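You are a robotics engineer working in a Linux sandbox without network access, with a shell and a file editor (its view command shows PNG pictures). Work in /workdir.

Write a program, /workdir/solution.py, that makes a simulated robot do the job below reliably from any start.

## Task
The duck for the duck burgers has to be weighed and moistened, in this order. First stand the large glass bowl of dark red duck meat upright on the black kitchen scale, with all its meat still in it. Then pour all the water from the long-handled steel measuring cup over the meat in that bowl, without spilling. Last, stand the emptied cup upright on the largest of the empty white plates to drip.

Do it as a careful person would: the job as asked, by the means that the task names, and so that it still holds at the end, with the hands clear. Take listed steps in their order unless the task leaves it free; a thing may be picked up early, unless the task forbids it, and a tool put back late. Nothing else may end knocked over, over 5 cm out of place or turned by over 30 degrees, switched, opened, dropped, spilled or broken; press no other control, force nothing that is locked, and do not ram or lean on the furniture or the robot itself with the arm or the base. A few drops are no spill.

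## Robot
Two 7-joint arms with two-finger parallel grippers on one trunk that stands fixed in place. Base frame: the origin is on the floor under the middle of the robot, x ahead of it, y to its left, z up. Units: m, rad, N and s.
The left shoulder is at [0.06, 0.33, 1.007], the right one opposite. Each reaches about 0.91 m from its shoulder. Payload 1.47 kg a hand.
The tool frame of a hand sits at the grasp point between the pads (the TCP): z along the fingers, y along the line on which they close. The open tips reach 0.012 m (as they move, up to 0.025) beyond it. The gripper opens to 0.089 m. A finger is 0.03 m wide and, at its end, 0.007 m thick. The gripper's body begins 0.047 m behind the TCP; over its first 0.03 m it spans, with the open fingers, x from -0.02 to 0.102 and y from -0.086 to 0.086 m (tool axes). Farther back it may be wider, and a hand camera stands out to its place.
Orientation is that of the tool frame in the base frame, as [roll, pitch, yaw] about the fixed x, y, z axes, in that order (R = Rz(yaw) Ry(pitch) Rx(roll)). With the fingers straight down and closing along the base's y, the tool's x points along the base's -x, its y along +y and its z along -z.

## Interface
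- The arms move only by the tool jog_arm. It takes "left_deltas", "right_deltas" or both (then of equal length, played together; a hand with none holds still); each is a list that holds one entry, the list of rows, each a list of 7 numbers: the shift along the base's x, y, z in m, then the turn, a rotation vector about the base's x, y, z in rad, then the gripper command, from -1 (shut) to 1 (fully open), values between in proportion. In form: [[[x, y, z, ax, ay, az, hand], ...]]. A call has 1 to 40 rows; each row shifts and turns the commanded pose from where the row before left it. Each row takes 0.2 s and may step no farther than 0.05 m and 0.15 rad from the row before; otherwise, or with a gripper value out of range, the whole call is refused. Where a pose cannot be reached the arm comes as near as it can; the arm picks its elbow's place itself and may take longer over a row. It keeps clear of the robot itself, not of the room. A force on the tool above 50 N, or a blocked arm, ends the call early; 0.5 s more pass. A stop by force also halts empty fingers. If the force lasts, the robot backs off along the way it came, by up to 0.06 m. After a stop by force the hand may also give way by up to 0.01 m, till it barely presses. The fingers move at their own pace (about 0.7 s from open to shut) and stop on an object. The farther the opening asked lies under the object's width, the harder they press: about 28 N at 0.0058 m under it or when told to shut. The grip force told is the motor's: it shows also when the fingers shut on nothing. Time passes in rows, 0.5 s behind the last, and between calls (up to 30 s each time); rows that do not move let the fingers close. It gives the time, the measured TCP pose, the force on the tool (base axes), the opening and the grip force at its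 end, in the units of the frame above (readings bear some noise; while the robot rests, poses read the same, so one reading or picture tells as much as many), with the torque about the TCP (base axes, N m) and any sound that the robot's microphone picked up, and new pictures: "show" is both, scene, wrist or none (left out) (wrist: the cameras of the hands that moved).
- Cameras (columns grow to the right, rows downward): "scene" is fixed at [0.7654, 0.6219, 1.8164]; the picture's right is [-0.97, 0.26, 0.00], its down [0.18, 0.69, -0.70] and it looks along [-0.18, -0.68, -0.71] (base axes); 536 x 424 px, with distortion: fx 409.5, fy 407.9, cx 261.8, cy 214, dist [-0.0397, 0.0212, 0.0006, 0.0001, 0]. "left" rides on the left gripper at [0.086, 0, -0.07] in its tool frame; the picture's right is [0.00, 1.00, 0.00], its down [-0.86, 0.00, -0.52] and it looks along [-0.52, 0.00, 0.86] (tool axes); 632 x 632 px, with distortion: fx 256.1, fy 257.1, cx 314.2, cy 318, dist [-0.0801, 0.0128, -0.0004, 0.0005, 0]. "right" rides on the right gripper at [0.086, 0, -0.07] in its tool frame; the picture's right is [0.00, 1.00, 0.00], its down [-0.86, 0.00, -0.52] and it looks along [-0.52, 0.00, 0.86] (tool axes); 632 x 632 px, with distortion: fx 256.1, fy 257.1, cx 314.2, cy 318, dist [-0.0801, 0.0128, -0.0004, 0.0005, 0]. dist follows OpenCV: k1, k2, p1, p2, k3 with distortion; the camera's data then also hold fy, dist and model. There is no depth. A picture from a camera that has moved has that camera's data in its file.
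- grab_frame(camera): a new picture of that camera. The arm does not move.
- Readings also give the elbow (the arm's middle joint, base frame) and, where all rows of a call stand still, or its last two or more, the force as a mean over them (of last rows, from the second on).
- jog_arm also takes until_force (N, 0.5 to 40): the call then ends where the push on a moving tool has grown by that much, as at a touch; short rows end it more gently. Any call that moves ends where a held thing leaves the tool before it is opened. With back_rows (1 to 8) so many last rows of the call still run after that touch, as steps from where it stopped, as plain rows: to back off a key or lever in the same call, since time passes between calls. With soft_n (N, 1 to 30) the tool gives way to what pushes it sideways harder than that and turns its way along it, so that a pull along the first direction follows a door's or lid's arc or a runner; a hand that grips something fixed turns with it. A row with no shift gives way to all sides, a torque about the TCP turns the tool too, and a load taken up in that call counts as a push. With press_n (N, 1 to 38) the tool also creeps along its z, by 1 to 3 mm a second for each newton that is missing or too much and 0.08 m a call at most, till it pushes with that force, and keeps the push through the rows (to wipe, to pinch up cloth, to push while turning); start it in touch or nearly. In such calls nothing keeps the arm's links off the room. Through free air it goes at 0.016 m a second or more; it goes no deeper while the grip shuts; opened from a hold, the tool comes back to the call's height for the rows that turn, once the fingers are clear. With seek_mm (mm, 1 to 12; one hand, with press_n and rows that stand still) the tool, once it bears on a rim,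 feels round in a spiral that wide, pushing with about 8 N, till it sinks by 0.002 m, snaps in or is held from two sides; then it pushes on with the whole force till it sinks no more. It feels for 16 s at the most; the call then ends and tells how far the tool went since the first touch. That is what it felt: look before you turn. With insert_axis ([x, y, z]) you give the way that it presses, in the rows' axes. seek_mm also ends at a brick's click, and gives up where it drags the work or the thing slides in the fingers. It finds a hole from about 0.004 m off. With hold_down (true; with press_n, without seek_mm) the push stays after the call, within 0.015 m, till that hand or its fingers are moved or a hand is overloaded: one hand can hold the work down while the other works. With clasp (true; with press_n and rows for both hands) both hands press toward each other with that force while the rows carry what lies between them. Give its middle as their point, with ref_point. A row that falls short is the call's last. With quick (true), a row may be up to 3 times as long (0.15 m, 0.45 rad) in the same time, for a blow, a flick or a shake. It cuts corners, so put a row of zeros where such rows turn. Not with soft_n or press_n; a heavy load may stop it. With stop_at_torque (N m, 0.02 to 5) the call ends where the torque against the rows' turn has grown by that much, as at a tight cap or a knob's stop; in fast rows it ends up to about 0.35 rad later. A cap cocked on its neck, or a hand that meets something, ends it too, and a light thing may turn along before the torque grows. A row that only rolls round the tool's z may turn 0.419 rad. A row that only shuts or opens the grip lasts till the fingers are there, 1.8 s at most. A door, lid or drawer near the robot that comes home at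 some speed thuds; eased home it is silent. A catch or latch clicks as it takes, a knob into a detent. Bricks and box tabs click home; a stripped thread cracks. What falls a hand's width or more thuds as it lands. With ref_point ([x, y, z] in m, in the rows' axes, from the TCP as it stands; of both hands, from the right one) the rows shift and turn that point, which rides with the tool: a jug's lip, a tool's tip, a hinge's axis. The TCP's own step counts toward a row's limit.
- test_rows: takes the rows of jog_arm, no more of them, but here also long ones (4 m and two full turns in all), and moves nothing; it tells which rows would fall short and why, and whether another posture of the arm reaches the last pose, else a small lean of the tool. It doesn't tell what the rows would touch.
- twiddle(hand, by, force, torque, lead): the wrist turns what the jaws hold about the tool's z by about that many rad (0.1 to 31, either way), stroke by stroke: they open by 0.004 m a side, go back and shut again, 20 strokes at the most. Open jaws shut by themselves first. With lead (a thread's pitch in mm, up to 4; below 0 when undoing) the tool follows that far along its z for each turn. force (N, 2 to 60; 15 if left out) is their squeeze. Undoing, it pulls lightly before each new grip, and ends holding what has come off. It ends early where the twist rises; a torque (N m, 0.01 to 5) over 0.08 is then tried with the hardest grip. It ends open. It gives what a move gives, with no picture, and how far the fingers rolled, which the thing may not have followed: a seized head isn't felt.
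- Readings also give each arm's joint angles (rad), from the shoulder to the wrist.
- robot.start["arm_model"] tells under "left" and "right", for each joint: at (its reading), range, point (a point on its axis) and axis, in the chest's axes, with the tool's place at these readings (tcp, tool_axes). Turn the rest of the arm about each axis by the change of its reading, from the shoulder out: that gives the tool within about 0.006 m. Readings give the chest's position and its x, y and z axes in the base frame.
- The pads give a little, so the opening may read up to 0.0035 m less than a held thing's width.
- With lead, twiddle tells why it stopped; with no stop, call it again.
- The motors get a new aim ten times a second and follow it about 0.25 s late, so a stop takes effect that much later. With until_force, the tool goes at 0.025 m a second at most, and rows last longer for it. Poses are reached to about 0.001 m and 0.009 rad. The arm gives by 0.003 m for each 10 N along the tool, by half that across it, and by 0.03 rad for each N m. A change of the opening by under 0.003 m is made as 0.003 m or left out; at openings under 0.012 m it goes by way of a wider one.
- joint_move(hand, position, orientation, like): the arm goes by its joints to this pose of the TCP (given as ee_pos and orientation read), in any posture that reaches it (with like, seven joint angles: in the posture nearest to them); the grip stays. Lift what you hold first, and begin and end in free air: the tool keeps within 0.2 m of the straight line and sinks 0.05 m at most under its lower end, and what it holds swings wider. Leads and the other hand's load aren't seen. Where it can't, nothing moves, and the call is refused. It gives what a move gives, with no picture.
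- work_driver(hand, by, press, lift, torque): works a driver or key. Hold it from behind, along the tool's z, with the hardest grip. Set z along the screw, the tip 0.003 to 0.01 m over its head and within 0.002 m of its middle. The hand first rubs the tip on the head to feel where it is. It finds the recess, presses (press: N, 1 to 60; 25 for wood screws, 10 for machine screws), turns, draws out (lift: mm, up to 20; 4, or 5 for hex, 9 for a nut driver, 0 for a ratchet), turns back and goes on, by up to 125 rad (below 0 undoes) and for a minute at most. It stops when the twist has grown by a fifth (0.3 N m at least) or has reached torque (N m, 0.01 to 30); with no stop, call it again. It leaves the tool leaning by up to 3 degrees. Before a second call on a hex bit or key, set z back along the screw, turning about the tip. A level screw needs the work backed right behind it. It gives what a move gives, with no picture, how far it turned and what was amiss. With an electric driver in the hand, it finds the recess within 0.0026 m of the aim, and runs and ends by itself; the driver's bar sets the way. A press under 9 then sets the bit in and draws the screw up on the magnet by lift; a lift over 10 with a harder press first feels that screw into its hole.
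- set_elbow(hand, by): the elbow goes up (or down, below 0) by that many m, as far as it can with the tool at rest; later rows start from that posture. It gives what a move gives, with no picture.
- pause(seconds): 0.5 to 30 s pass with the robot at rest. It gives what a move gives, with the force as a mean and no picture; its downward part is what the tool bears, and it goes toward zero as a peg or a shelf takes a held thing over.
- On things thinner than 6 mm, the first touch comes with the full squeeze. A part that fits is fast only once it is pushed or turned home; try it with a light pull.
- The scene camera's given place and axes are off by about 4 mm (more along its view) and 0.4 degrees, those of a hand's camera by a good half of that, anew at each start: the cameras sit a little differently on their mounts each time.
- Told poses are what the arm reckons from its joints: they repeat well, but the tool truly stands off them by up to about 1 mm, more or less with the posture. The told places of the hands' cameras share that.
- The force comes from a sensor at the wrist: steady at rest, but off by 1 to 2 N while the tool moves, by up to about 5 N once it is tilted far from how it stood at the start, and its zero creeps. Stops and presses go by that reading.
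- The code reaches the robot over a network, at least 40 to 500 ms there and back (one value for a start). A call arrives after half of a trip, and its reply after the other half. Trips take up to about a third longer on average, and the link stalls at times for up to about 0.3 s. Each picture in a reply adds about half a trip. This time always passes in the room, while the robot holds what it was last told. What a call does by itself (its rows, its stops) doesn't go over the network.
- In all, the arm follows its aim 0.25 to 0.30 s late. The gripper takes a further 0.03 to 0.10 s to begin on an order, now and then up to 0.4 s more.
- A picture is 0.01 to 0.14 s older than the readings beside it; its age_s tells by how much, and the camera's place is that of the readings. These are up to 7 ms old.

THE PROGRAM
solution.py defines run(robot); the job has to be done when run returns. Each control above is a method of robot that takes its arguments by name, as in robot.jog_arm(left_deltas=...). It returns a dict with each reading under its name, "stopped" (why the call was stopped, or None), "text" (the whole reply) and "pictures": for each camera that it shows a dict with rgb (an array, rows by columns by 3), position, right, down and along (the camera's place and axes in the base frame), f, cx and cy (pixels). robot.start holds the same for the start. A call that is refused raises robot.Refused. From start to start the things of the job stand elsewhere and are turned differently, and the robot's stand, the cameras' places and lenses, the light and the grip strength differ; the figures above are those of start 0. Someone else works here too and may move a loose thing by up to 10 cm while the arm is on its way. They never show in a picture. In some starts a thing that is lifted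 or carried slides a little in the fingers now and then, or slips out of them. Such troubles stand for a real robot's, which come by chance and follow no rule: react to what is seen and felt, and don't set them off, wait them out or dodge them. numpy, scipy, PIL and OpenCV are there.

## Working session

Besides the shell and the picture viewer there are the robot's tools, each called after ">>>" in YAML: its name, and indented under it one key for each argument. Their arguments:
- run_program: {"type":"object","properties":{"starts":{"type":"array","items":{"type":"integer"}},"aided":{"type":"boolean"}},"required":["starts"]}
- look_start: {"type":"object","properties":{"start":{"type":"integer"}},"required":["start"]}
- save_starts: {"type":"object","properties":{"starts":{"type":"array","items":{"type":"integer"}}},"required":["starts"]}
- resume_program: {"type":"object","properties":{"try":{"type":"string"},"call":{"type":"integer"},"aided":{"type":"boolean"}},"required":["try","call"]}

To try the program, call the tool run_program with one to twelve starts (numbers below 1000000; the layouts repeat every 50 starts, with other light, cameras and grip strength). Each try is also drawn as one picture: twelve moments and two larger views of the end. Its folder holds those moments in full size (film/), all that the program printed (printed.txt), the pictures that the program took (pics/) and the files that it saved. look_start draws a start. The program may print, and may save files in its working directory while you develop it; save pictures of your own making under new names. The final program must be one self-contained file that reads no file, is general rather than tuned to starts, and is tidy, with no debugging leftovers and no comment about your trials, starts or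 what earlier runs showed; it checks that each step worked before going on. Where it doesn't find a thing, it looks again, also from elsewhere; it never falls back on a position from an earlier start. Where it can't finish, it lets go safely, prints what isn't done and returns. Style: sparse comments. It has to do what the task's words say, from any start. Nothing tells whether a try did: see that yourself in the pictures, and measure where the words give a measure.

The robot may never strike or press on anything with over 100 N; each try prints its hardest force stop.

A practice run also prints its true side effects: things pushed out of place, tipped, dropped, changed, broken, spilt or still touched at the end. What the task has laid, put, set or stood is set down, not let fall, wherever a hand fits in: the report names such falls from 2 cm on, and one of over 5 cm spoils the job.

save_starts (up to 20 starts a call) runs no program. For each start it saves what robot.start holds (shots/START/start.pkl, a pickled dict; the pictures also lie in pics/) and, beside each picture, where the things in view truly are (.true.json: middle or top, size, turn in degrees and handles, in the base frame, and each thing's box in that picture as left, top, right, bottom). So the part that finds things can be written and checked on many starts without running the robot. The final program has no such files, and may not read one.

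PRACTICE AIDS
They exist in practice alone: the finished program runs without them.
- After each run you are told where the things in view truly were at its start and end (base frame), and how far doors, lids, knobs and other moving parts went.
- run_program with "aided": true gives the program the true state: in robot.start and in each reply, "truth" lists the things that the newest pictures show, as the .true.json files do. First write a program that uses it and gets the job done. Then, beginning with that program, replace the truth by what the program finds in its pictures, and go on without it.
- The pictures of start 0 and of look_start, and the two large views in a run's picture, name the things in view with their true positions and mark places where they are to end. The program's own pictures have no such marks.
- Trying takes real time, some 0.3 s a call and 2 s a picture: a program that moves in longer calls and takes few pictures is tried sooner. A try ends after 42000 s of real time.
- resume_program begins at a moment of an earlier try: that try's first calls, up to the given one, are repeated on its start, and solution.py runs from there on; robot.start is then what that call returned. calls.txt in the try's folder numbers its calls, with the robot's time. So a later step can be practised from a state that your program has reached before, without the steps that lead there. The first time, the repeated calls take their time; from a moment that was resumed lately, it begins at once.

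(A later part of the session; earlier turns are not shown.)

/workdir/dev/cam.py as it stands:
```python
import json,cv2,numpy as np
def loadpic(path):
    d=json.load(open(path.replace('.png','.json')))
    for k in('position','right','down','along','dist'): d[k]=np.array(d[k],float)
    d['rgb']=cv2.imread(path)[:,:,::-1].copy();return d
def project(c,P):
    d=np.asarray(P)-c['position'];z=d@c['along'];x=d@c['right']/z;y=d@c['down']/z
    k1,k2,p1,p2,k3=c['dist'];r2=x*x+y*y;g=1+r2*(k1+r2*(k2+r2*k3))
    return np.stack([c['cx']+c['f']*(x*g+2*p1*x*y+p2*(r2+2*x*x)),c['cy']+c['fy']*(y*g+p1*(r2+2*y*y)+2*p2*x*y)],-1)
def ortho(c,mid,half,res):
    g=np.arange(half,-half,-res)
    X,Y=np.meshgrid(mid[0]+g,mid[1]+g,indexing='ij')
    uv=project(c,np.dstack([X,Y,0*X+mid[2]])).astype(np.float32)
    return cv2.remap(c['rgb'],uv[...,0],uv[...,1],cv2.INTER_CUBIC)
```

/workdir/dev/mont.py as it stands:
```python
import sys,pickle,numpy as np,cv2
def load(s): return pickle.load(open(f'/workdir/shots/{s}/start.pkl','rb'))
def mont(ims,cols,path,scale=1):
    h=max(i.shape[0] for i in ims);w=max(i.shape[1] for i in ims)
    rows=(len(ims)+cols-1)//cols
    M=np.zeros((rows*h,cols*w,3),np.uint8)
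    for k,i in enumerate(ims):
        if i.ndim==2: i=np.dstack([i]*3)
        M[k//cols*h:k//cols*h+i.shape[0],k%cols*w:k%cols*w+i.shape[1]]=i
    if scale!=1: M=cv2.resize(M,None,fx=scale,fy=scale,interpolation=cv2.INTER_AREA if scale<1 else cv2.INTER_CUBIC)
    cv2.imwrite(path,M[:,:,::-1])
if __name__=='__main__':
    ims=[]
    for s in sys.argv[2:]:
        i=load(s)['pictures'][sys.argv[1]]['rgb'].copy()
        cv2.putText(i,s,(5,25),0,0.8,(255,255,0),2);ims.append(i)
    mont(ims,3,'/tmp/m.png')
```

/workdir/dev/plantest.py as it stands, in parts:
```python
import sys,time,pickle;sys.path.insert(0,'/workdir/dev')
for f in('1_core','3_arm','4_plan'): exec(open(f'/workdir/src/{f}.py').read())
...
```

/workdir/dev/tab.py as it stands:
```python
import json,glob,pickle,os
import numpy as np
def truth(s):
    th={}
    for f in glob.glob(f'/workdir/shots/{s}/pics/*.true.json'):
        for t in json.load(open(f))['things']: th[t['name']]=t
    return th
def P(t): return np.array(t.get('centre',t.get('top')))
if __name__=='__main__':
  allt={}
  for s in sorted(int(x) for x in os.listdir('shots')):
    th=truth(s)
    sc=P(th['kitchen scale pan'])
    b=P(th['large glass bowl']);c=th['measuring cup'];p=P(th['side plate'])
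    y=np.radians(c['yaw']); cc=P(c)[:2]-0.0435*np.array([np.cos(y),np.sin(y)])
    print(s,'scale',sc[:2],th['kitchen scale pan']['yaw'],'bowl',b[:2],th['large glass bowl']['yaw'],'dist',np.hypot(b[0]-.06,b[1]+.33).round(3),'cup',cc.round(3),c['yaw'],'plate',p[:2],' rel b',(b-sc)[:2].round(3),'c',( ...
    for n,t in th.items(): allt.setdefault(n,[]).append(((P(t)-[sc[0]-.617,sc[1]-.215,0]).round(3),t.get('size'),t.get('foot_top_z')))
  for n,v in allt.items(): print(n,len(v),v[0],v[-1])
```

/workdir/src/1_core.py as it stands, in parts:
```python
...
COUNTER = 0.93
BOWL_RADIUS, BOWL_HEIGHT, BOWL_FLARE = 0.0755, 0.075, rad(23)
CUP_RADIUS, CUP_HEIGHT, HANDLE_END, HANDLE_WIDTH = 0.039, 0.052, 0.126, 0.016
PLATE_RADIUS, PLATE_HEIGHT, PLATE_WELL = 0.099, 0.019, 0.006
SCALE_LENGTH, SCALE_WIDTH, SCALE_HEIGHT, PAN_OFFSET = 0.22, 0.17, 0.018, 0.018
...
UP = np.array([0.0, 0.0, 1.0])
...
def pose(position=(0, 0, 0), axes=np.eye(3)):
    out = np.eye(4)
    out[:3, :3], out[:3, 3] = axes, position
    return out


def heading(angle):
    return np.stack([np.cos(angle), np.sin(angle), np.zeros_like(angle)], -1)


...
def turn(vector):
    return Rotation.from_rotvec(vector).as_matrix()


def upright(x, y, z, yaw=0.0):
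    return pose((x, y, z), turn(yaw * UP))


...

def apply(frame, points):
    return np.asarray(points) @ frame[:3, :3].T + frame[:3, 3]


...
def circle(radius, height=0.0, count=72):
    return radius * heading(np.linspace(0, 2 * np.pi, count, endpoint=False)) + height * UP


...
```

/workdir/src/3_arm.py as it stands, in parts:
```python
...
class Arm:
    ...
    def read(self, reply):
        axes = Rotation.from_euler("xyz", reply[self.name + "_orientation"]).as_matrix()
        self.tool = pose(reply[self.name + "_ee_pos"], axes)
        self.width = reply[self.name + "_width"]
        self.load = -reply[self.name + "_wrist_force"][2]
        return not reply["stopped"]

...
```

```bash
cd /workdir && cat > dev/data.py <<'E'
import glob,pickle,os,sys,numpy as np
sys.path.insert(0,'/workdir/dev')
from cam import loadpic
def items(pattern='runs/0[01]*'):
    out=[]
    for d in sorted(glob.glob('/workdir/'+pattern)):
        if not os.path.exists(d+'/meta.pkl'): continue
        meta=pickle.load(open(d+'/meta.pkl','rb'))
        fs=[f for f in sorted(glob.glob(d+'/pics/*.png')) if not os.path.basename(f).startswith('000')]
        if len(fs)!=len(meta): continue
        for i,(m,f) in enumerate(zip(meta,fs)):
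            m=dict(m,file=f,run=os.path.basename(d),i=i);out.append(m)
    return out
if __name__=='__main__':
    from collections import Counter
    it=items();print(len(it),Counter((m['tag'],m['camera']) for m in it));print(sorted({m['run'] for m in it}))
E
python3 dev/data.py; python3 - <<'E'
import sys;sys.path.insert(0,'/workdir/dev')
from data import *
from mont import mont
it=[m for m in items() if m['i']==0]
import cv2
ims=[]
for m in it[::2][:12]:
    i=loadpic(m['file'])['rgb'][:520].copy();cv2.putText(i,m['run'],(5,20),0,.7,(255,255,0),2);ims.append(i)
mont(ims,3,'/tmp/m.png',0.85)
E
```

```text
651 Counter({('pour', 'right'): 104, ('pour', 'left'): 86, ('weigh/approach', 'right'): 40, ('survey', 'right'): 39, ('survey', 'left'): 39, ('survey', 'scene'): 39, ('weigh/inspect', 'right'): 39, ('pour', 'scene'): 38, ('pour/inspect', 'right'): 32, ('pour/approach', 'right'): 26, ('weigh/lift', 'right'): 20, ('weigh', 'right'): 19, ('weigh', 'left'): 19, ('weigh', 'scene'): 19, ('weigh/set_down', 'right'): 19, ('pour/approach', 'left'): 16, ('pour/lift', 'right'): 13, ('pour/set_down', 'right'): 11, ('pour/lift', 'left'): 8, ('pour/set_down', 'left'): 8, ('pour/inspect', 'left'): 8, ('_run_code', 'right'): 2, ('_run_code', 'left'): 2, ('_run_code', 'scene'): 2, ('_run_module_as_main/_run_code', 'left'): 1, ('_run_module_as_main/_run_code', 'right'): 1, ('_run_module_as_main/_run_code', 'scene'): 1})
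['008_start1', '008_start2', '008_start4', '008_start8', '009_start10', '009_start11', '009_start12', '009_start5', '009_start6', '009_start7', '009_start8', '009_start9', '010_start13', '010_start14', '010_start15', '010_start16', '010_start18', '010_start19', '010_start7', '010_start8']
```

View /tmp/m.png

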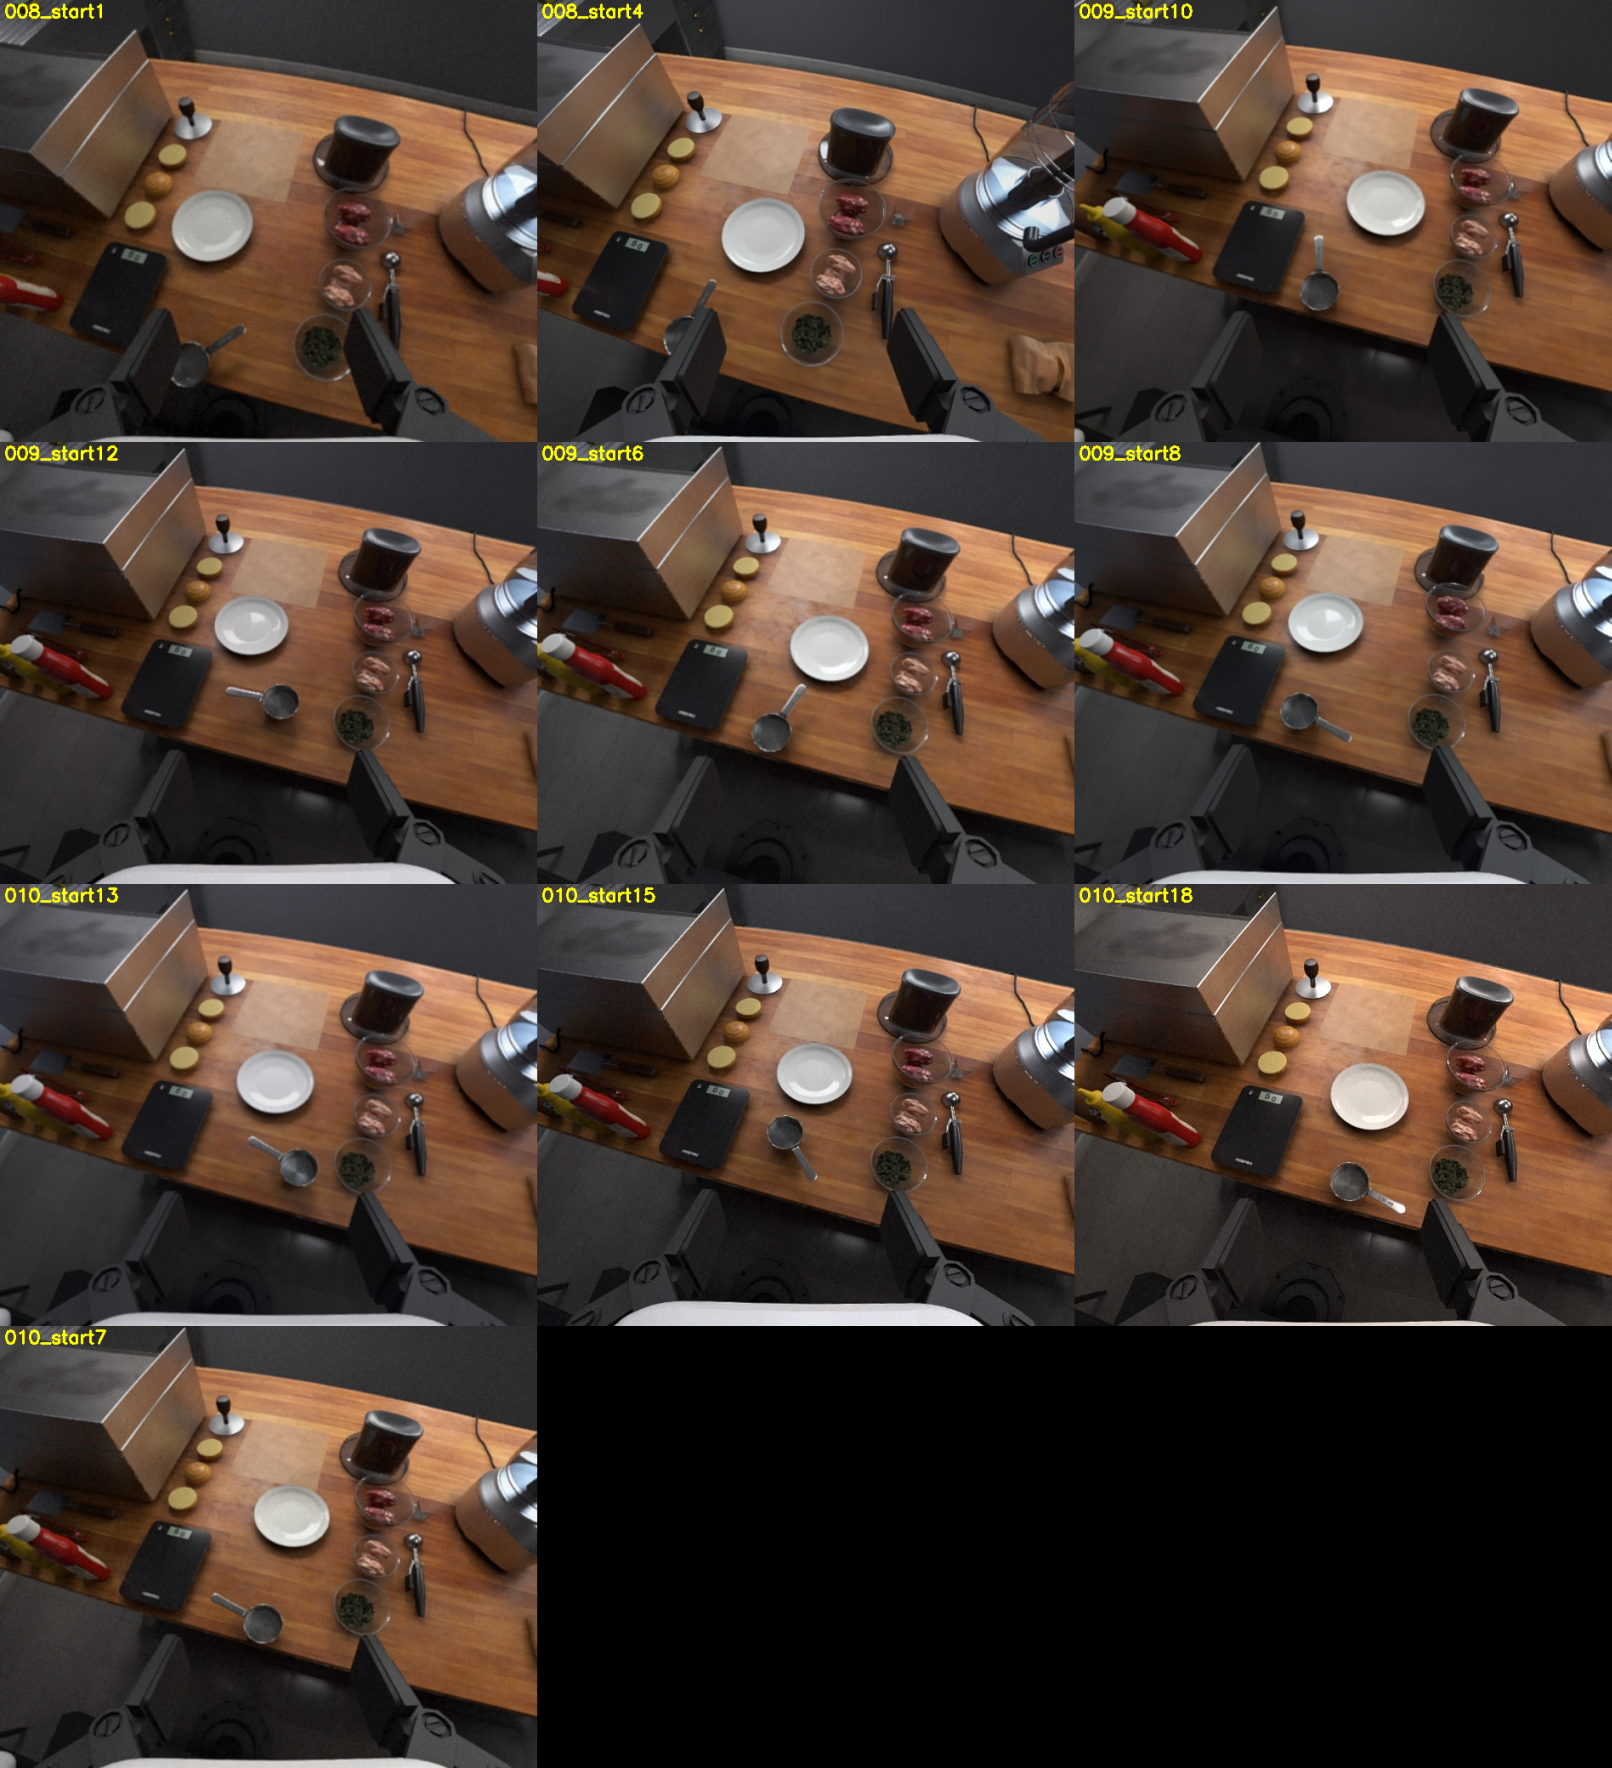

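```bash
cd /workdir && python3 - <<'E'
import sys;sys.path.insert(0,'/workdir/dev')
from data import *
from mont import mont
import cv2
it=[m for m in items() if m['run']=='010_start16' and m['camera']=='right' and m['i']>5]
ims=[]
for m in it[:20]:
    i=loadpic(m['file'])['rgb'][60:560].copy();cv2.putText(i,f"{m['i']} {m['tag']}",(5,20),0,.7,(255,255,0),2);ims.append(i)
mont(ims,4,'/tmp/m.png',0.72)
E
```

```text
(no output)
```

View /tmp/m.png

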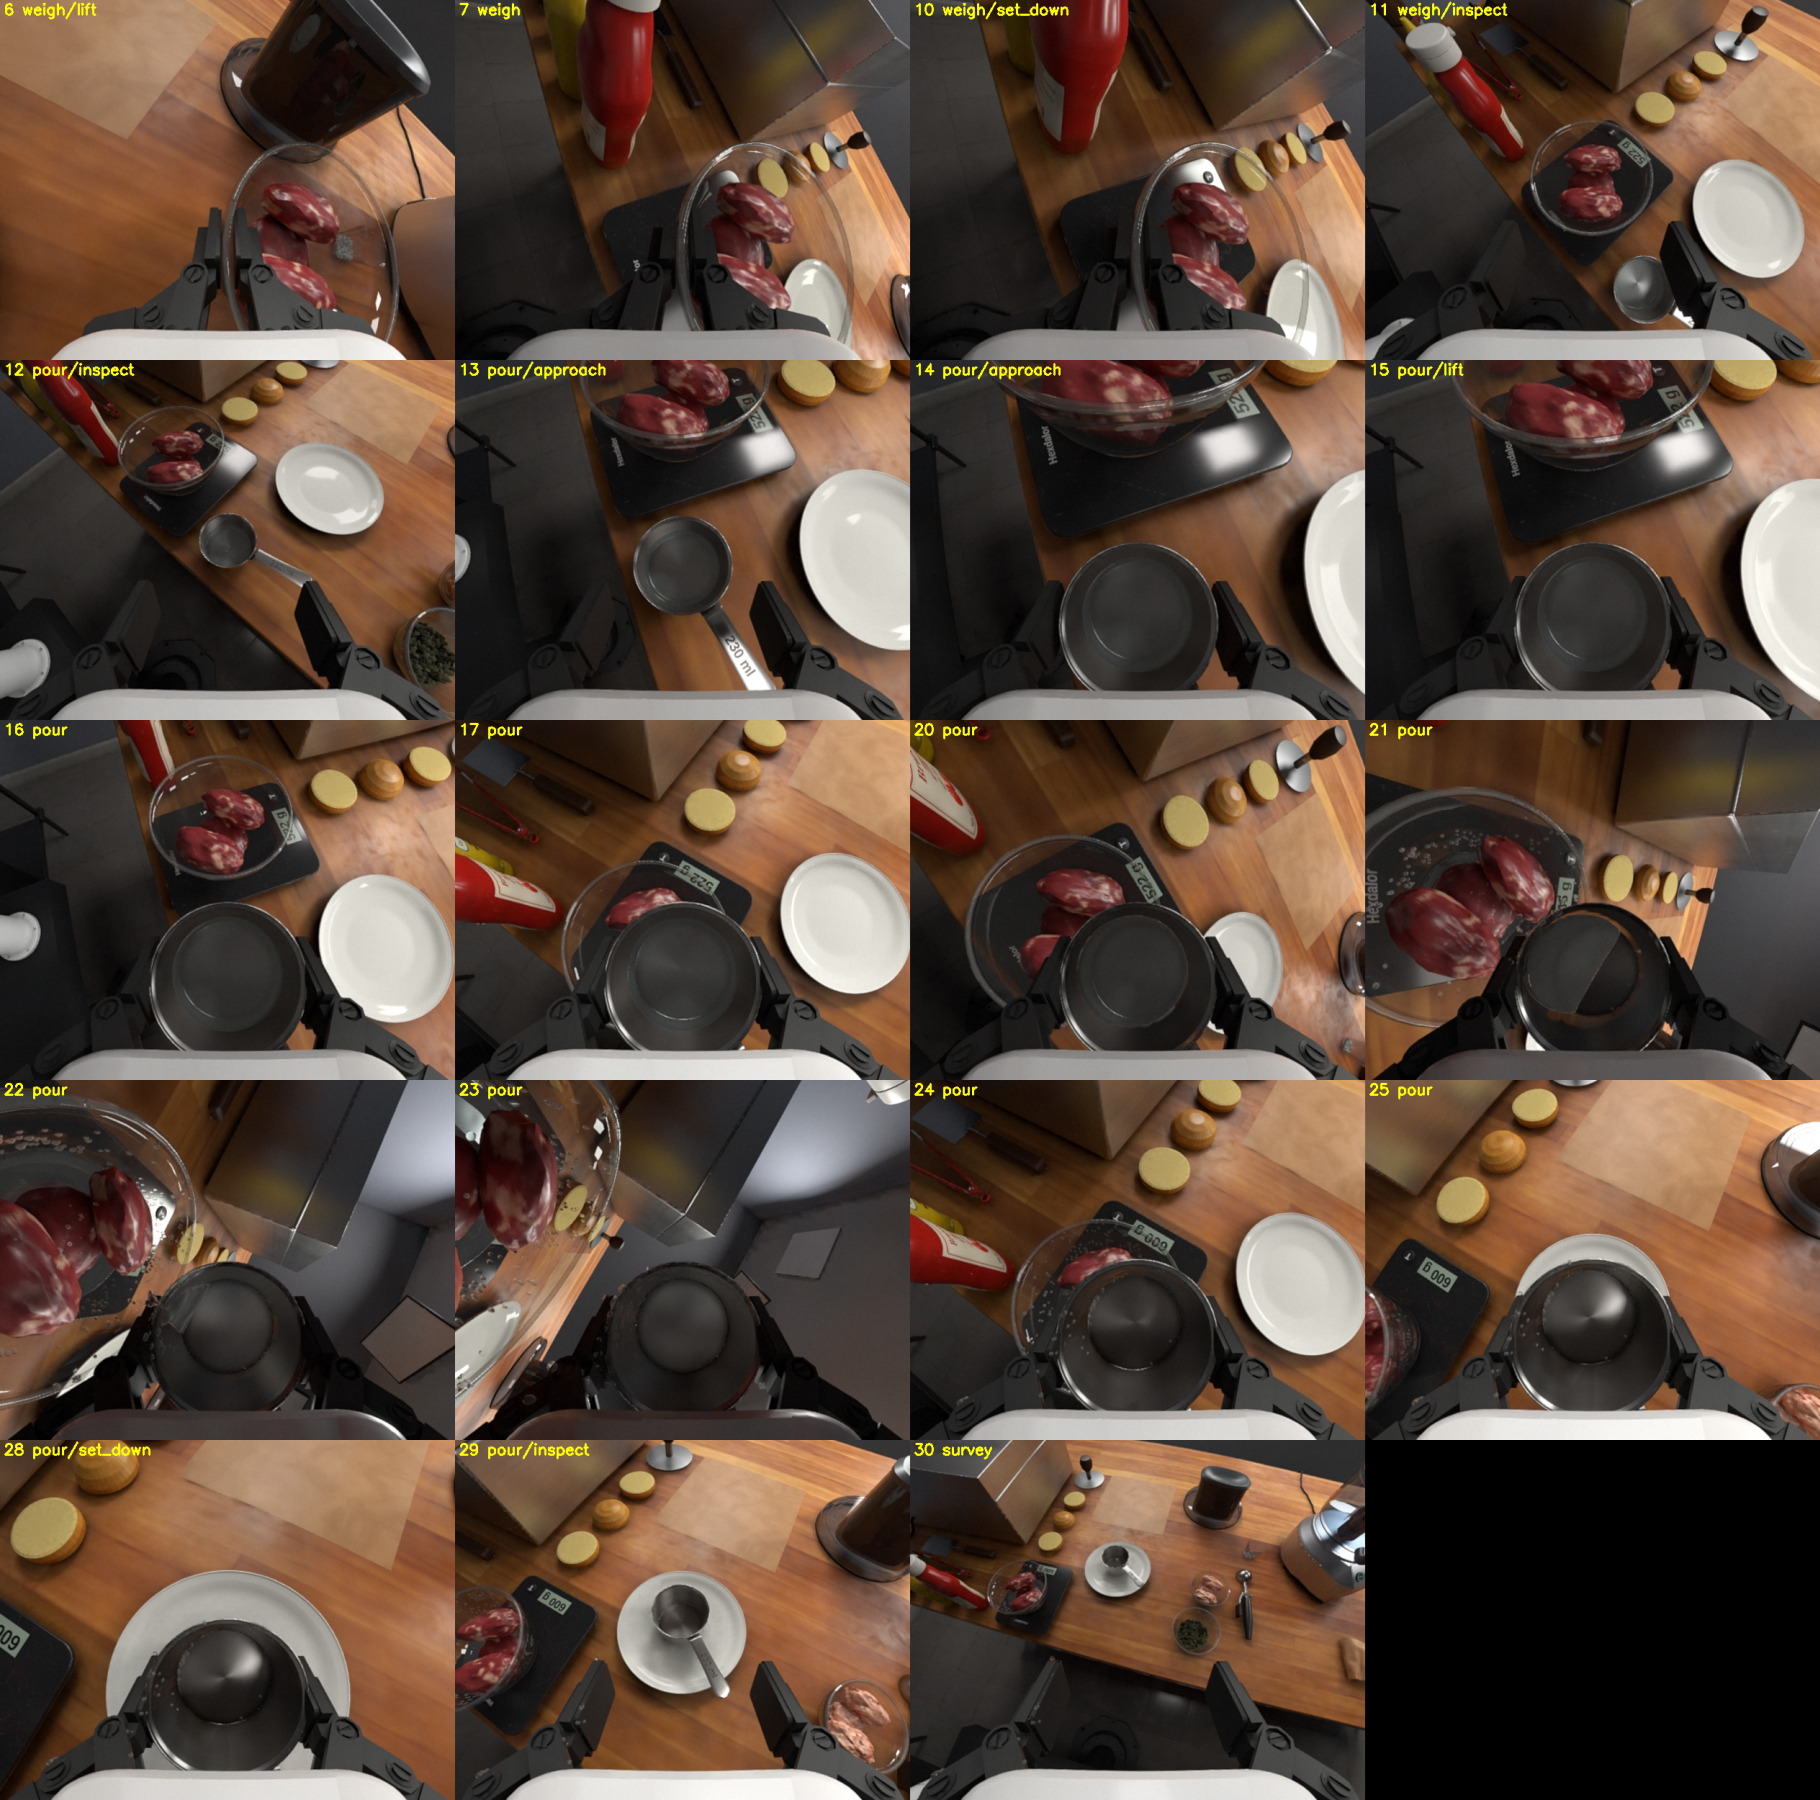

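```bash
cd /workdir && python3 - <<'E'
import sys;sys.path.insert(0,'/workdir/dev')
from data import *
from cam import project
from tab import truth,P
import cv2
exec(open('src/1_core.py').read())
def samp(c,pts):
    uv=project(c,pts).round().astype(int);h,w=c['rgb'].shape[:2]
    if (uv<0).any() or (uv[:,0]>=w).any() or (uv[:,1]>=h).any(): return None
    return np.median(cv2.GaussianBlur(c['rgb'],(0,0),1)[uv[:,1],uv[:,0]].astype(float),0)
def stats(c,b,s,cu,pl):
    y=rad(cu['yaw']);s=P(s)
    row=heading(rad(b['yaw']+90))
    return dict(meat=samp(c,np.vstack([P(b)+[0,0,.015]+k*.034*row+circle(.01,0,12) for k in(-1,1)])),
      fat=samp(c,s+[.15,-.485,.02]+circle(.018,0,20)),herb=samp(c,s+[.018,-.465,.01]+circle(.018,0,20)),ketchup=samp(c,s+[-.052,.175,.14]+circle(.005,0,10)),
      wood=samp(c,s+[.35,-.35,-.018]+circle(.02,0,20)),wood2=samp(c,s+[-.05,-.62,-.018]+circle(.02,0,20)),paper=samp(c,s+[.45,-.22,-.018]+circle(.02,0,20)),
      plate=samp(c,P(pl)+circle(.06,0,30)),cup=samp(c,P(cu)-.0435*heading(y)+circle(.025,.026,30)),scale=samp(c,s+circle(.05,0,30)),disp=samp(c,s+[.1,0,0]+circle(1,0,30)*[.011,.026,0]))
for label in('wrist','scene'):
    A={}
    if label=='wrist': src=[(loadpic(m['file']),*[m['truth'][k] for k in('bowl','scale','cup','plate')]) for m in items() if m['i']==0]
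    else: src=[(loadpic(f'shots/{s}/pics/000_scene.png'),*[truth(s)[k] for k in('large glass bowl','kitchen scale pan','measuring cup','side plate')]) for s in range(50)]
    for a in src:
        for k,v in stats(*a).items():
            if v is not None: A.setdefault(k,[]).append([v[1],(v[0]+8)/(v[1]+8),(v[2]+8)/(v[1]+8)])
    print(label)
    for k,v in A.items(): print(' ',k,len(v),*[f"{n}{np.percentile(np.array(v)[:,i],[0,10,50,90,100]).round(2 if i else 0).tolist()}" for i,n in enumerate(('G','R/G','B/G'))])
E
python3 -c "
import pickle;p=pickle.load(open('/workdir/shots/0/start.pkl','rb'))['pictures']['right'];print({k:(type(v).__name__,getattr(v,'shape',v)) for k,v in p.items()})"
```

```text
wrist
  meat 20 G[54.0, 54.0, 72.0, 94.0, 114.0] R/G[1.31, 1.48, 1.59, 1.7, 1.78] B/G[0.95, 0.97, 1.0, 1.06, 1.07]
  fat 20 G[68.0, 74.0, 87.0, 94.0, 104.0] R/G[1.31, 1.33, 1.39, 1.46, 1.48] B/G[0.82, 0.83, 0.87, 0.9, 0.96]
  herb 20 G[26.0, 30.0, 34.0, 38.0, 38.0] R/G[0.95, 0.96, 0.99, 1.03, 1.06] B/G[0.73, 0.75, 0.78, 0.81, 0.84]
  wood 20 G[84.0, 89.0, 101.0, 111.0, 120.0] R/G[1.38, 1.41, 1.48, 1.52, 1.63] B/G[0.69, 0.72, 0.75, 0.79, 0.84]
  wood2 20 G[12.0, 16.0, 84.0, 92.0, 98.0] R/G[0.94, 1.04, 1.5, 1.53, 1.57] B/G[0.6, 0.61, 0.66, 0.99, 1.16]
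  paper 20 G[141.0, 145.0, 156.0, 168.0, 183.0] R/G[1.17, 1.17, 1.22, 1.24, 1.3] B/G[0.78, 0.81, 0.83, 0.87, 0.9]
  plate 20 G[172.0, 184.0, 206.0, 216.0, 234.0] R/G[0.96, 0.96, 0.99, 1.01, 1.05] B/G[0.95, 0.96, 1.0, 1.03, 1.06]
  cup 20 G[40.0, 49.0, 54.0, 60.0, 66.0] R/G[0.94, 0.96, 0.99, 1.03, 1.05] B/G[0.95, 0.96, 1.0, 1.04, 1.07]
  scale 20 G[19.0, 22.0, 25.0, 28.0, 30.0] R/G[0.94, 0.97, 1.0, 1.03, 1.07] B/G[1.0, 1.01, 1.07, 1.11, 1.14]
  disp 20 G[50.0, 60.0, 101.0, 126.0, 131.0] R/G[0.88, 0.89, 0.93, 0.97, 0.97] B/G[0.9, 0.91, 0.95, 1.01, 1.02]
  ketchup 16 G[10.0, 12.0, 17.0, 21.0, 43.0] R/G[2.47, 3.57, 4.0, 4.49, 4.61] B/G[0.83, 0.87, 0.92, 0.96, 0.99]
scene
  meat 50 G[36.0, 49.0, 66.0, 85.0, 102.0] R/G[1.42, 1.51, 1.8, 2.03, 2.6] B/G[0.85, 0.94, 1.01, 1.06, 1.09]
  fat 50 G[54.0, 73.0, 94.0, 110.0, 126.0] R/G[1.27, 1.33, 1.41, 1.47, 1.74] B/G[0.75, 0.8, 0.84, 0.88, 0.9]
  herb 50 G[16.0, 26.0, 34.0, 40.0, 56.0] R/G[0.88, 0.95, 1.0, 1.08, 1.28] B/G[0.66, 0.72, 0.77, 0.81, 0.84]
  ketchup 50 G[15.0, 24.0, 55.0, 150.0, 172.0] R/G[0.95, 1.01, 2.15, 4.29, 5.2] B/G[0.74, 0.86, 0.97, 1.02, 1.04]
  wood 50 G[61.0, 65.0, 79.0, 91.0, 100.0] R/G[1.39, 1.49, 1.59, 1.7, 2.01] B/G[0.55, 0.57, 0.63, 0.69, 0.76]
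  wood2 50 G[55.0, 63.0, 72.0, 81.0, 86.0] R/G[1.4, 1.48, 1.54, 1.64, 1.99] B/G[0.48, 0.53, 0.57, 0.59, 0.6]
  paper 37 G[92.0, 105.0, 122.0, 133.0, 142.0] R/G[1.23, 1.27, 1.32, 1.4, 1.68] B/G[0.62, 0.68, 0.72, 0.75, 0.77]
  plate 50 G[134.0, 157.0, 185.0, 204.0, 227.0] R/G[0.9, 0.94, 0.99, 1.04, 1.25] B/G[0.87, 0.95, 1.0, 1.03, 1.05]
  cup 50 G[32.0, 40.0, 53.0, 60.0, 67.0] R/G[0.89, 0.93, 1.0, 1.06, 1.38] B/G[0.85, 0.93, 0.99, 1.04, 1.07]
  scale 50 G[15.0, 18.0, 23.0, 26.0, 29.0] R/G[0.89, 0.94, 1.01, 1.07, 1.32] B/G[0.92, 1.0, 1.06, 1.12, 1.13]
  disp 50 G[30.0, 51.0, 81.0, 108.0, 130.0] R/G[0.83, 0.86, 0.92, 0.98, 1.22] B/G[0.81, 0.9, 0.95, 0.99, 1.06]
{'position': ('ndarray', (3,)), 'right': ('ndarray', (3,)), 'down': ('ndarray', (3,)), 'along': ('ndarray', (3,)), 'f': ('float', 256.1), 'cx': ('float', 314.2), 'cy': ('float', 318.0), 'fy': ('float', 257.1), 'dist': ('ndarray', (5,)), 'model': ('str', 'radial'), 'age_s': ('float', 0.044), 'rgb': ('ndarray', (632, 632, 3))}
```

```bash
cd /workdir && python3 -c "
import pickle,collections
print(collections.Counter((k,p['model'],p['rgb'].shape) for s in range(50) for k,p in pickle.load(open(f'/workdir/shots/{s}/start.pkl','rb'))['pictures'].items()).most_common(8))
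import numpy as np
D=np.array([[p['f'],*p['dist']] for s in range(50) for k,p in pickle.load(open(f'/workdir/shots/{s}/start.pkl','rb'))['pictures'].items() if k!='scene']);print(D.min(0),D.max(0))
D=np.array([[p['f'],*p['dist']] for s in range(50) for k,p in pickle.load(open(f'/workdir/shots/{s}/start.pkl','rb'))['pictures'].items() if k=='scene']);print(D.min(0),D.max(0))"
cat > src/2_vision.py <<'E'
# Vision. A thing's look is a list of parts: lines that show as edges and patches of a colour.

Part = namedtuple("Part", "weight shows points")
Look = namedtuple("Look", "round turned enough")


def ring(radius, height):
    points = circle(radius, height, 60)
    return np.vstack([points, points[:1]])


def disc(radii, height):
    return np.vstack([circle(radius, height, 14) for radius in radii])


def sheet(xs, ys, height):
    return np.array(list(product(xs, ys, [height])))


def frame_line(middle, length, width, height):
    x, y, _ = ring(1.0, 0.0).T
    size = np.maximum(abs(x), abs(y))
    return np.c_[middle + x / size * length / 2, y / size * width / 2, np.full_like(x, height)]


HANDLE = np.linspace(CUP_RADIUS + 0.01, HANDLE_END - 0.008, 16)
LOOKS = {
    "bowl": Look([
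        *(Part(0.2, "edge", ring(BOWL_RADIUS + by, BOWL_HEIGHT)) for by in (-0.002, 0, 0.002)),
        Part(0.6, "meat", disc((0.012, 0.024, 0.036), 0.045))], [], 0.4),
    "cup": Look([
        Part(0.5, "edge", ring(CUP_RADIUS, CUP_HEIGHT)),
        Part(0.3, "steel", disc((0.018, 0.032), CUP_HEIGHT)),
        Part(-0.15, "steel", circle(0.05, CUP_HEIGHT, 24))], [
        *(Part(0.12, "edge", sheet(HANDLE, [y], CUP_HEIGHT)) for y in (-HANDLE_WIDTH / 2, HANDLE_WIDTH / 2)),
        Part(0.1, "grey", sheet(HANDLE, [0], CUP_HEIGHT)),
        Part(-0.05, "grey", sheet(HANDLE[::2], [-0.016, 0.016], CUP_HEIGHT))], 0.6),
    "plate": Look([
        Part(0.5, "edge", ring(PLATE_RADIUS, PLATE_HEIGHT)),
        Part(0.5, "white", disc((0.06, 0.08, 0.092), PLATE_HEIGHT)),
        Part(-0.4, "white", circle(PLATE_RADIUS + 0.01, PLATE_HEIGHT, 30))], [], 0.6),
    "scale": Look([
        Part(0.3, "black", disc((0.05, 0.075), SCALE_HEIGHT)),
        Part(-0.15, "grey", circle(0.16, SCALE_HEIGHT, 30))], [
        Part(0.5, "edge", frame_line(PAN_OFFSET, SCALE_LENGTH, SCALE_WIDTH, SCALE_HEIGHT - 0.003)),
        Part(0.2, "grey", frame_line(PAN_OFFSET, SCALE_LENGTH - 0.02, SCALE_WIDTH - 0.02, SCALE_HEIGHT)),
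        Part(-0.2, "grey", frame_line(PAN_OFFSET, SCALE_LENGTH + 0.03, SCALE_WIDTH + 0.03, SCALE_HEIGHT)),
        Part(-0.15, "black", sheet((0.095, 0.105), np.linspace(-0.025, 0.025, 6), SCALE_HEIGHT))], 0.5),
}
HELD_LOOKS = {
    "bowl": [Part(1 / 3, "edge", ring(BOWL_RADIUS + by, BOWL_HEIGHT)) for by in (-0.002, 0, 0.002)],
    "cup": [Part(0.65, "edge", ring(CUP_RADIUS, CUP_HEIGHT)), Part(0.35, "edge", ring(CUP_RADIUS - 0.002, 0.002))],
}


def ramp(value, low, high):
    return np.clip((value - low) / (high - low), 0, 1)


def grid(*axes):
    return np.stack(np.meshgrid(*axes, indexing="ij"), -1).reshape(-1, len(axes))


def hand_shapes(width):
    """Corners of the palm, then of the fingers and their links, in the tool frame."""
    pad = width / 2
    tip = np.sqrt(0.055 ** 2 - (pad - 0.009) ** 2) - 0.029
    finger = [(pad, tip), (pad + 0.009, tip), (pad + 0.014, tip - 0.045), (pad, tip - 0.045)]
    link = [(pad, tip - 0.035), (pad + 0.015, tip - 0.035), (pad + 0.037, tip - 0.058), (0.06, -0.09), (0.01, -0.075)]
    palm = np.array(list(product([0.04], (-0.06, 0.06), (-0.0665, -0.08))))
    return [palm] + [np.array([(x, side * y, z) for x in (-0.017, 0.017) for y, z in profile])
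                     for side in (-1, 1) for profile in (finger, link)]


class View:
    """A picture as maps of colour and edge direction, blanked where the given shapes hide it."""

    def __init__(self, picture, hiding=()):
        self.picture = picture
        self.position = np.asarray(picture["position"], np.float32)
        self.axes = np.array([picture[name] for name in ("right", "down", "along")], np.float32)
        rgb = np.log(cv2.GaussianBlur(picture["rgb"].astype(np.float32), (0, 0), 0.9) + 8)
        hidden = np.zeros(rgb.shape[:2], np.uint8)
        for shape in hiding:
            cv2.fillConvexPoly(hidden, cv2.convexHull(self.project(shape).astype(np.int32)), 1)
        self.free = 1 - cv2.dilate(hidden, np.ones((11, 11))).astype(np.float32)
        self.colours = {name: share * self.free for name, share in self.classify(rgb).items()}

        gx, gy = (cv2.Sobel(rgb, cv2.CV_32F, dx, 1 - dx, scale=1 / 8) for dx in (1, 0))
        strength = cv2.GaussianBlur((gx * gx + gy * gy).sum(2), (0, 0), 1.0) + 0.05 ** 2
        edges = np.dstack([(gx * gx - gy * gy).sum(2), 2 * (gx * gy).sum(2)]) * (self.free / strength)[..., None]
        self.edges = [cv2.GaussianBlur(edges, (0, 0), blur) for blur in (4.0, 2.2, 1.2)]

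    @staticmethod
    def classify(rgb):
        red, green, blue = rgb[..., 0] - rgb[..., 1], rgb[..., 1], rgb[..., 2] - rgb[..., 1]
        for spread in (0.3, 0.15, 0.1):
            neutral = (abs(red) < spread) & (abs(blue) < 0.7 * spread) & (green > 3.6) & (green < 5.5)
            if neutral.any():
                red, blue = red - np.median(red[neutral]), blue - np.median(blue[neutral])
        wood = (red > 0.25) & (blue < -0.2)
        light = green - (np.median(green[wood]) if wood.any() else 4.4)
        grey = ramp(np.hypot(red, blue), 0.26, 0.14)
        white = grey * ramp(light, 0.1, 0.4)
        meat = ramp(red, 0.25, 0.4) * ramp(red, 1.2, 1.0) * ramp(blue + 0.15 * red, -0.07, 0.0)
        return {"grey": grey, "white": white, "steel": grey - white, "meat": meat,
                "black": grey * ramp(light, -0.15, -0.5)}

    def project(self, points):
        x, y, z = np.moveaxis((np.asarray(points, np.float32) - self.position) @ self.axes.T, -1, 0)
        z = np.maximum(z, 0.45 * np.hypot(x, y) + 1e-6)
        x, y = x / z, y / z
        square = np.minimum(x * x + y * y, (1.3 * self.picture["cx"] / self.picture["f"]) ** 2 * 2)
        k1, k2, p1, p2, k3 = map(float, self.picture["dist"])
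        gain = 1 + square * (k1 + square * (k2 + square * k3)) + 2 * p1 * y + 2 * p2 * x
        return np.stack([self.picture["cx"] + self.picture["f"] * (x * gain + p2 * square),
                         self.picture["cy"] + self.picture["fy"] * (y * gain + p1 * square)], -1)

    @staticmethod
    def sample(image, pixels):
        return cv2.remap(image, pixels.astype(np.float32), None, cv2.INTER_LINEAR)

    def score(self, parts, poses, level=2):
        """How well the picture shows these parts at each of the poses."""
        if len(poses) > 4000:
            return np.concatenate([self.score(parts, half, level) for half in np.array_split(poses, 2)])
        total = np.zeros(len(poses))
        for part in parts:
            pixels = self.project(part.points @ poses[:, :3, :3].transpose(0, 2, 1) + poses[:, None, :3, 3])
            if part.shows == "edge":
                dx, dy = np.moveaxis(np.diff(pixels, axis=1), -1, 0)
                pixels = (pixels[:, 1:] + pixels[:, :-1]) / 2
                a, b = np.moveaxis(self.sample(self.edges[level], pixels), -1, 0)
                values = (a * (dy * dy - dx * dx) - 2 * b * dx * dy) / (dx * dx + dy * dy + 1e-6)
            else:
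                values = self.sample(self.colours[part.shows], pixels)
            total += part.weight * values.mean(1) / np.maximum(self.sample(self.free, pixels).mean(1), 0.5)
        return total

    def refine(self, parts, before, after, twists, steps):
        """Score and pose of the best fit near the twists, which act between the two poses."""
        moves = grid(*[(-1, 0, 1)] * len(steps)) @ np.array(steps)
        for level, keep in enumerate((30, 20, 10, 5, 3, 1)):
            if level:
                twists = np.unique((twists[:, None] + moves / 2 ** level).reshape(-1, 6).round(6), axis=0)
            scores = self.score(parts, before @ twisted(twists) @ after, min(level, 2))
            twists = twists[np.argsort(-scores)[:keep]]
        return scores.max(), before @ twisted(twists)[0] @ after

    def candidates(self, name, around, reach):
        look = LOOKS[name]
        step = np.clip(6 * norm(around[:3, 3] - self.position) / self.picture["f"], 0.004, 0.011)
        span = np.arange(-np.ceil(reach / step), np.ceil(reach / step) + 1) * step
        places = grid(span, span, [0], [0], [0], [0])
        around = pose(around[:3, 3])
        scores = self.score(look.round, around @ twisted(places), 0)
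        peaks = np.flatnonzero(scores == ndimage.maximum_filter(scores.reshape(len(span), -1), 7).ravel())
        steps = np.diag([step, step, 0, 0, 0, rad(5)])[[0, 1, 5] if look.turned else [0, 1]]
        near = step * np.arange(-2, 3) * (2 if name == "scale" else 0.5)
        nearby = grid(near, near, [0], [0], [0], rad(np.arange(0, 360, 5)) if look.turned else [0])
        return [self.refine(look.round + look.turned, around, np.eye(4), places[peak] + nearby, steps)
                for peak in peaks[np.argsort(-scores[peaks])[:5]]]

    def find(self, name, around, reach):
        """Pose of a thing that stands within reach of a place and at its height, or None."""
        score, place = max(self.candidates(name, around, reach), key=lambda fit: fit[0])
        return place if score > LOOKS[name].enough else None


E
python3 - <<'E'
s=open('/workdir/src/1_core.py').read()
if 'def twisted' not in s:
    s=s.replace('''def apply(frame''','''def twisted(twists):
    """Poses for rows of shift and rotation vector."""
    out = np.tile(np.eye(4), (len(twists), 1, 1))
    out[:, :3, :3], out[:, :3, 3] = turn(twists[:, 3:]), twists[:, :3]
    return out


def apply(frame''')
open('/workdir/src/1_core.py','w').write(s)
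E
cat > dev/vis.py <<'E'
import sys,time;sys.path.insert(0,'/workdir/dev')
from data import *
from mont import mont
for f in('1_core','2_vision'): exec(open(f'/workdir/src/{f}.py').read())
cv2.setNumThreads(1)
def tool(m):
    a=m['camera'];s=m['state'];return pose(s[a+'_ee_pos'],Rotation.from_euler('xyz',s[a+'_orientation']).as_matrix())
def tpose(name,t):
    c=np.array(t.get('centre',t.get('top')))
    if name=='cup':
        y=rad(t['yaw']);return upright(*(c-.0435*heading(y)-.026*UP),y)
    if name=='bowl': return upright(*(c-.038*UP))
    return upright(c[0],c[1],COUNTER)
def held(m):
    if m['camera']=='scene' or m['state'][m['camera']+'_grasp_force']<5: return None
    return 'cup' if m['state'][m['camera']+'_width']>.05 else 'bowl'
def view(m,palm=False):
    p=loadpic(m['file'])
    if m['camera']=='scene': return View(p)
    T=tool(m);sh=[apply(T,s) for s in hand_shapes(m['state'][m['camera']+'_width'])]
    if palm: sh=sh[:1]
    elif held(m)=='cup': sh.append(apply(tpose('cup',m['truth']['cup']),np.vstack([circle(CUP_RADIUS,h) for h in(0,CUP_HEIGHT)])))
    return View(p,sh)
def draw(v,parts,T,im=None,col=(0,255,0)):
    if im is None: im=v.picture['rgb'].copy()
    for p in parts:
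        if p.shows=='edge':
            for u in v.project(apply(T,p.points)): cv2.circle(im,tuple(int(round(x)) for x in u),1,col,-1)
    return im
E
python3 - <<'E'
exec(open('/workdir/dev/vis.py').read())
it=items();ims=[]
for r,i in(('008_start1',0),('010_start16',4),('009_start10',11),('010_start18',6)):
    m=[m for m in it if m['run']==r and m['i']==i][0];t=time.time();v=view(m);print(time.time()-t)
    im=v.picture['rgb'].copy();im[...,2]=np.where(v.free<.5,im[...,2]//2+100,im[...,2]);ims.append(im)
    c=v.colours;ims.append((np.dstack([c['meat']+c['white'],c['white']+.5*(c['steel']-c['black']),c['grey']]).clip(0,1)*255).astype(np.uint8))
    ims.append((norm(v.edges[2],axis=2).clip(0,1)*255).astype(np.uint8))
mont(ims,3,'/tmp/m.png',.7)
E
```

```text
[(('scene', 'radial', (424, 536, 3)), 50), (('right', 'radial', (632, 632, 3)), 50), (('left', 'radial', (632, 632, 3)), 50)]
[ 2.561e+02 -8.010e-02  1.280e-02 -4.000e-04  5.000e-04  0.000e+00] [ 2.561e+02 -8.010e-02  1.280e-02 -4.000e-04  5.000e-04  0.000e+00]
[ 3.841e+02 -3.970e-02  2.120e-02  6.000e-04  1.000e-04  0.000e+00] [ 5.481e+02 -3.970e-02  2.120e-02  6.000e-04  1.000e-04  0.000e+00]
0.21764206886291504
0.17977142333984375
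0.16573047637939453
0.15348148345947266
```

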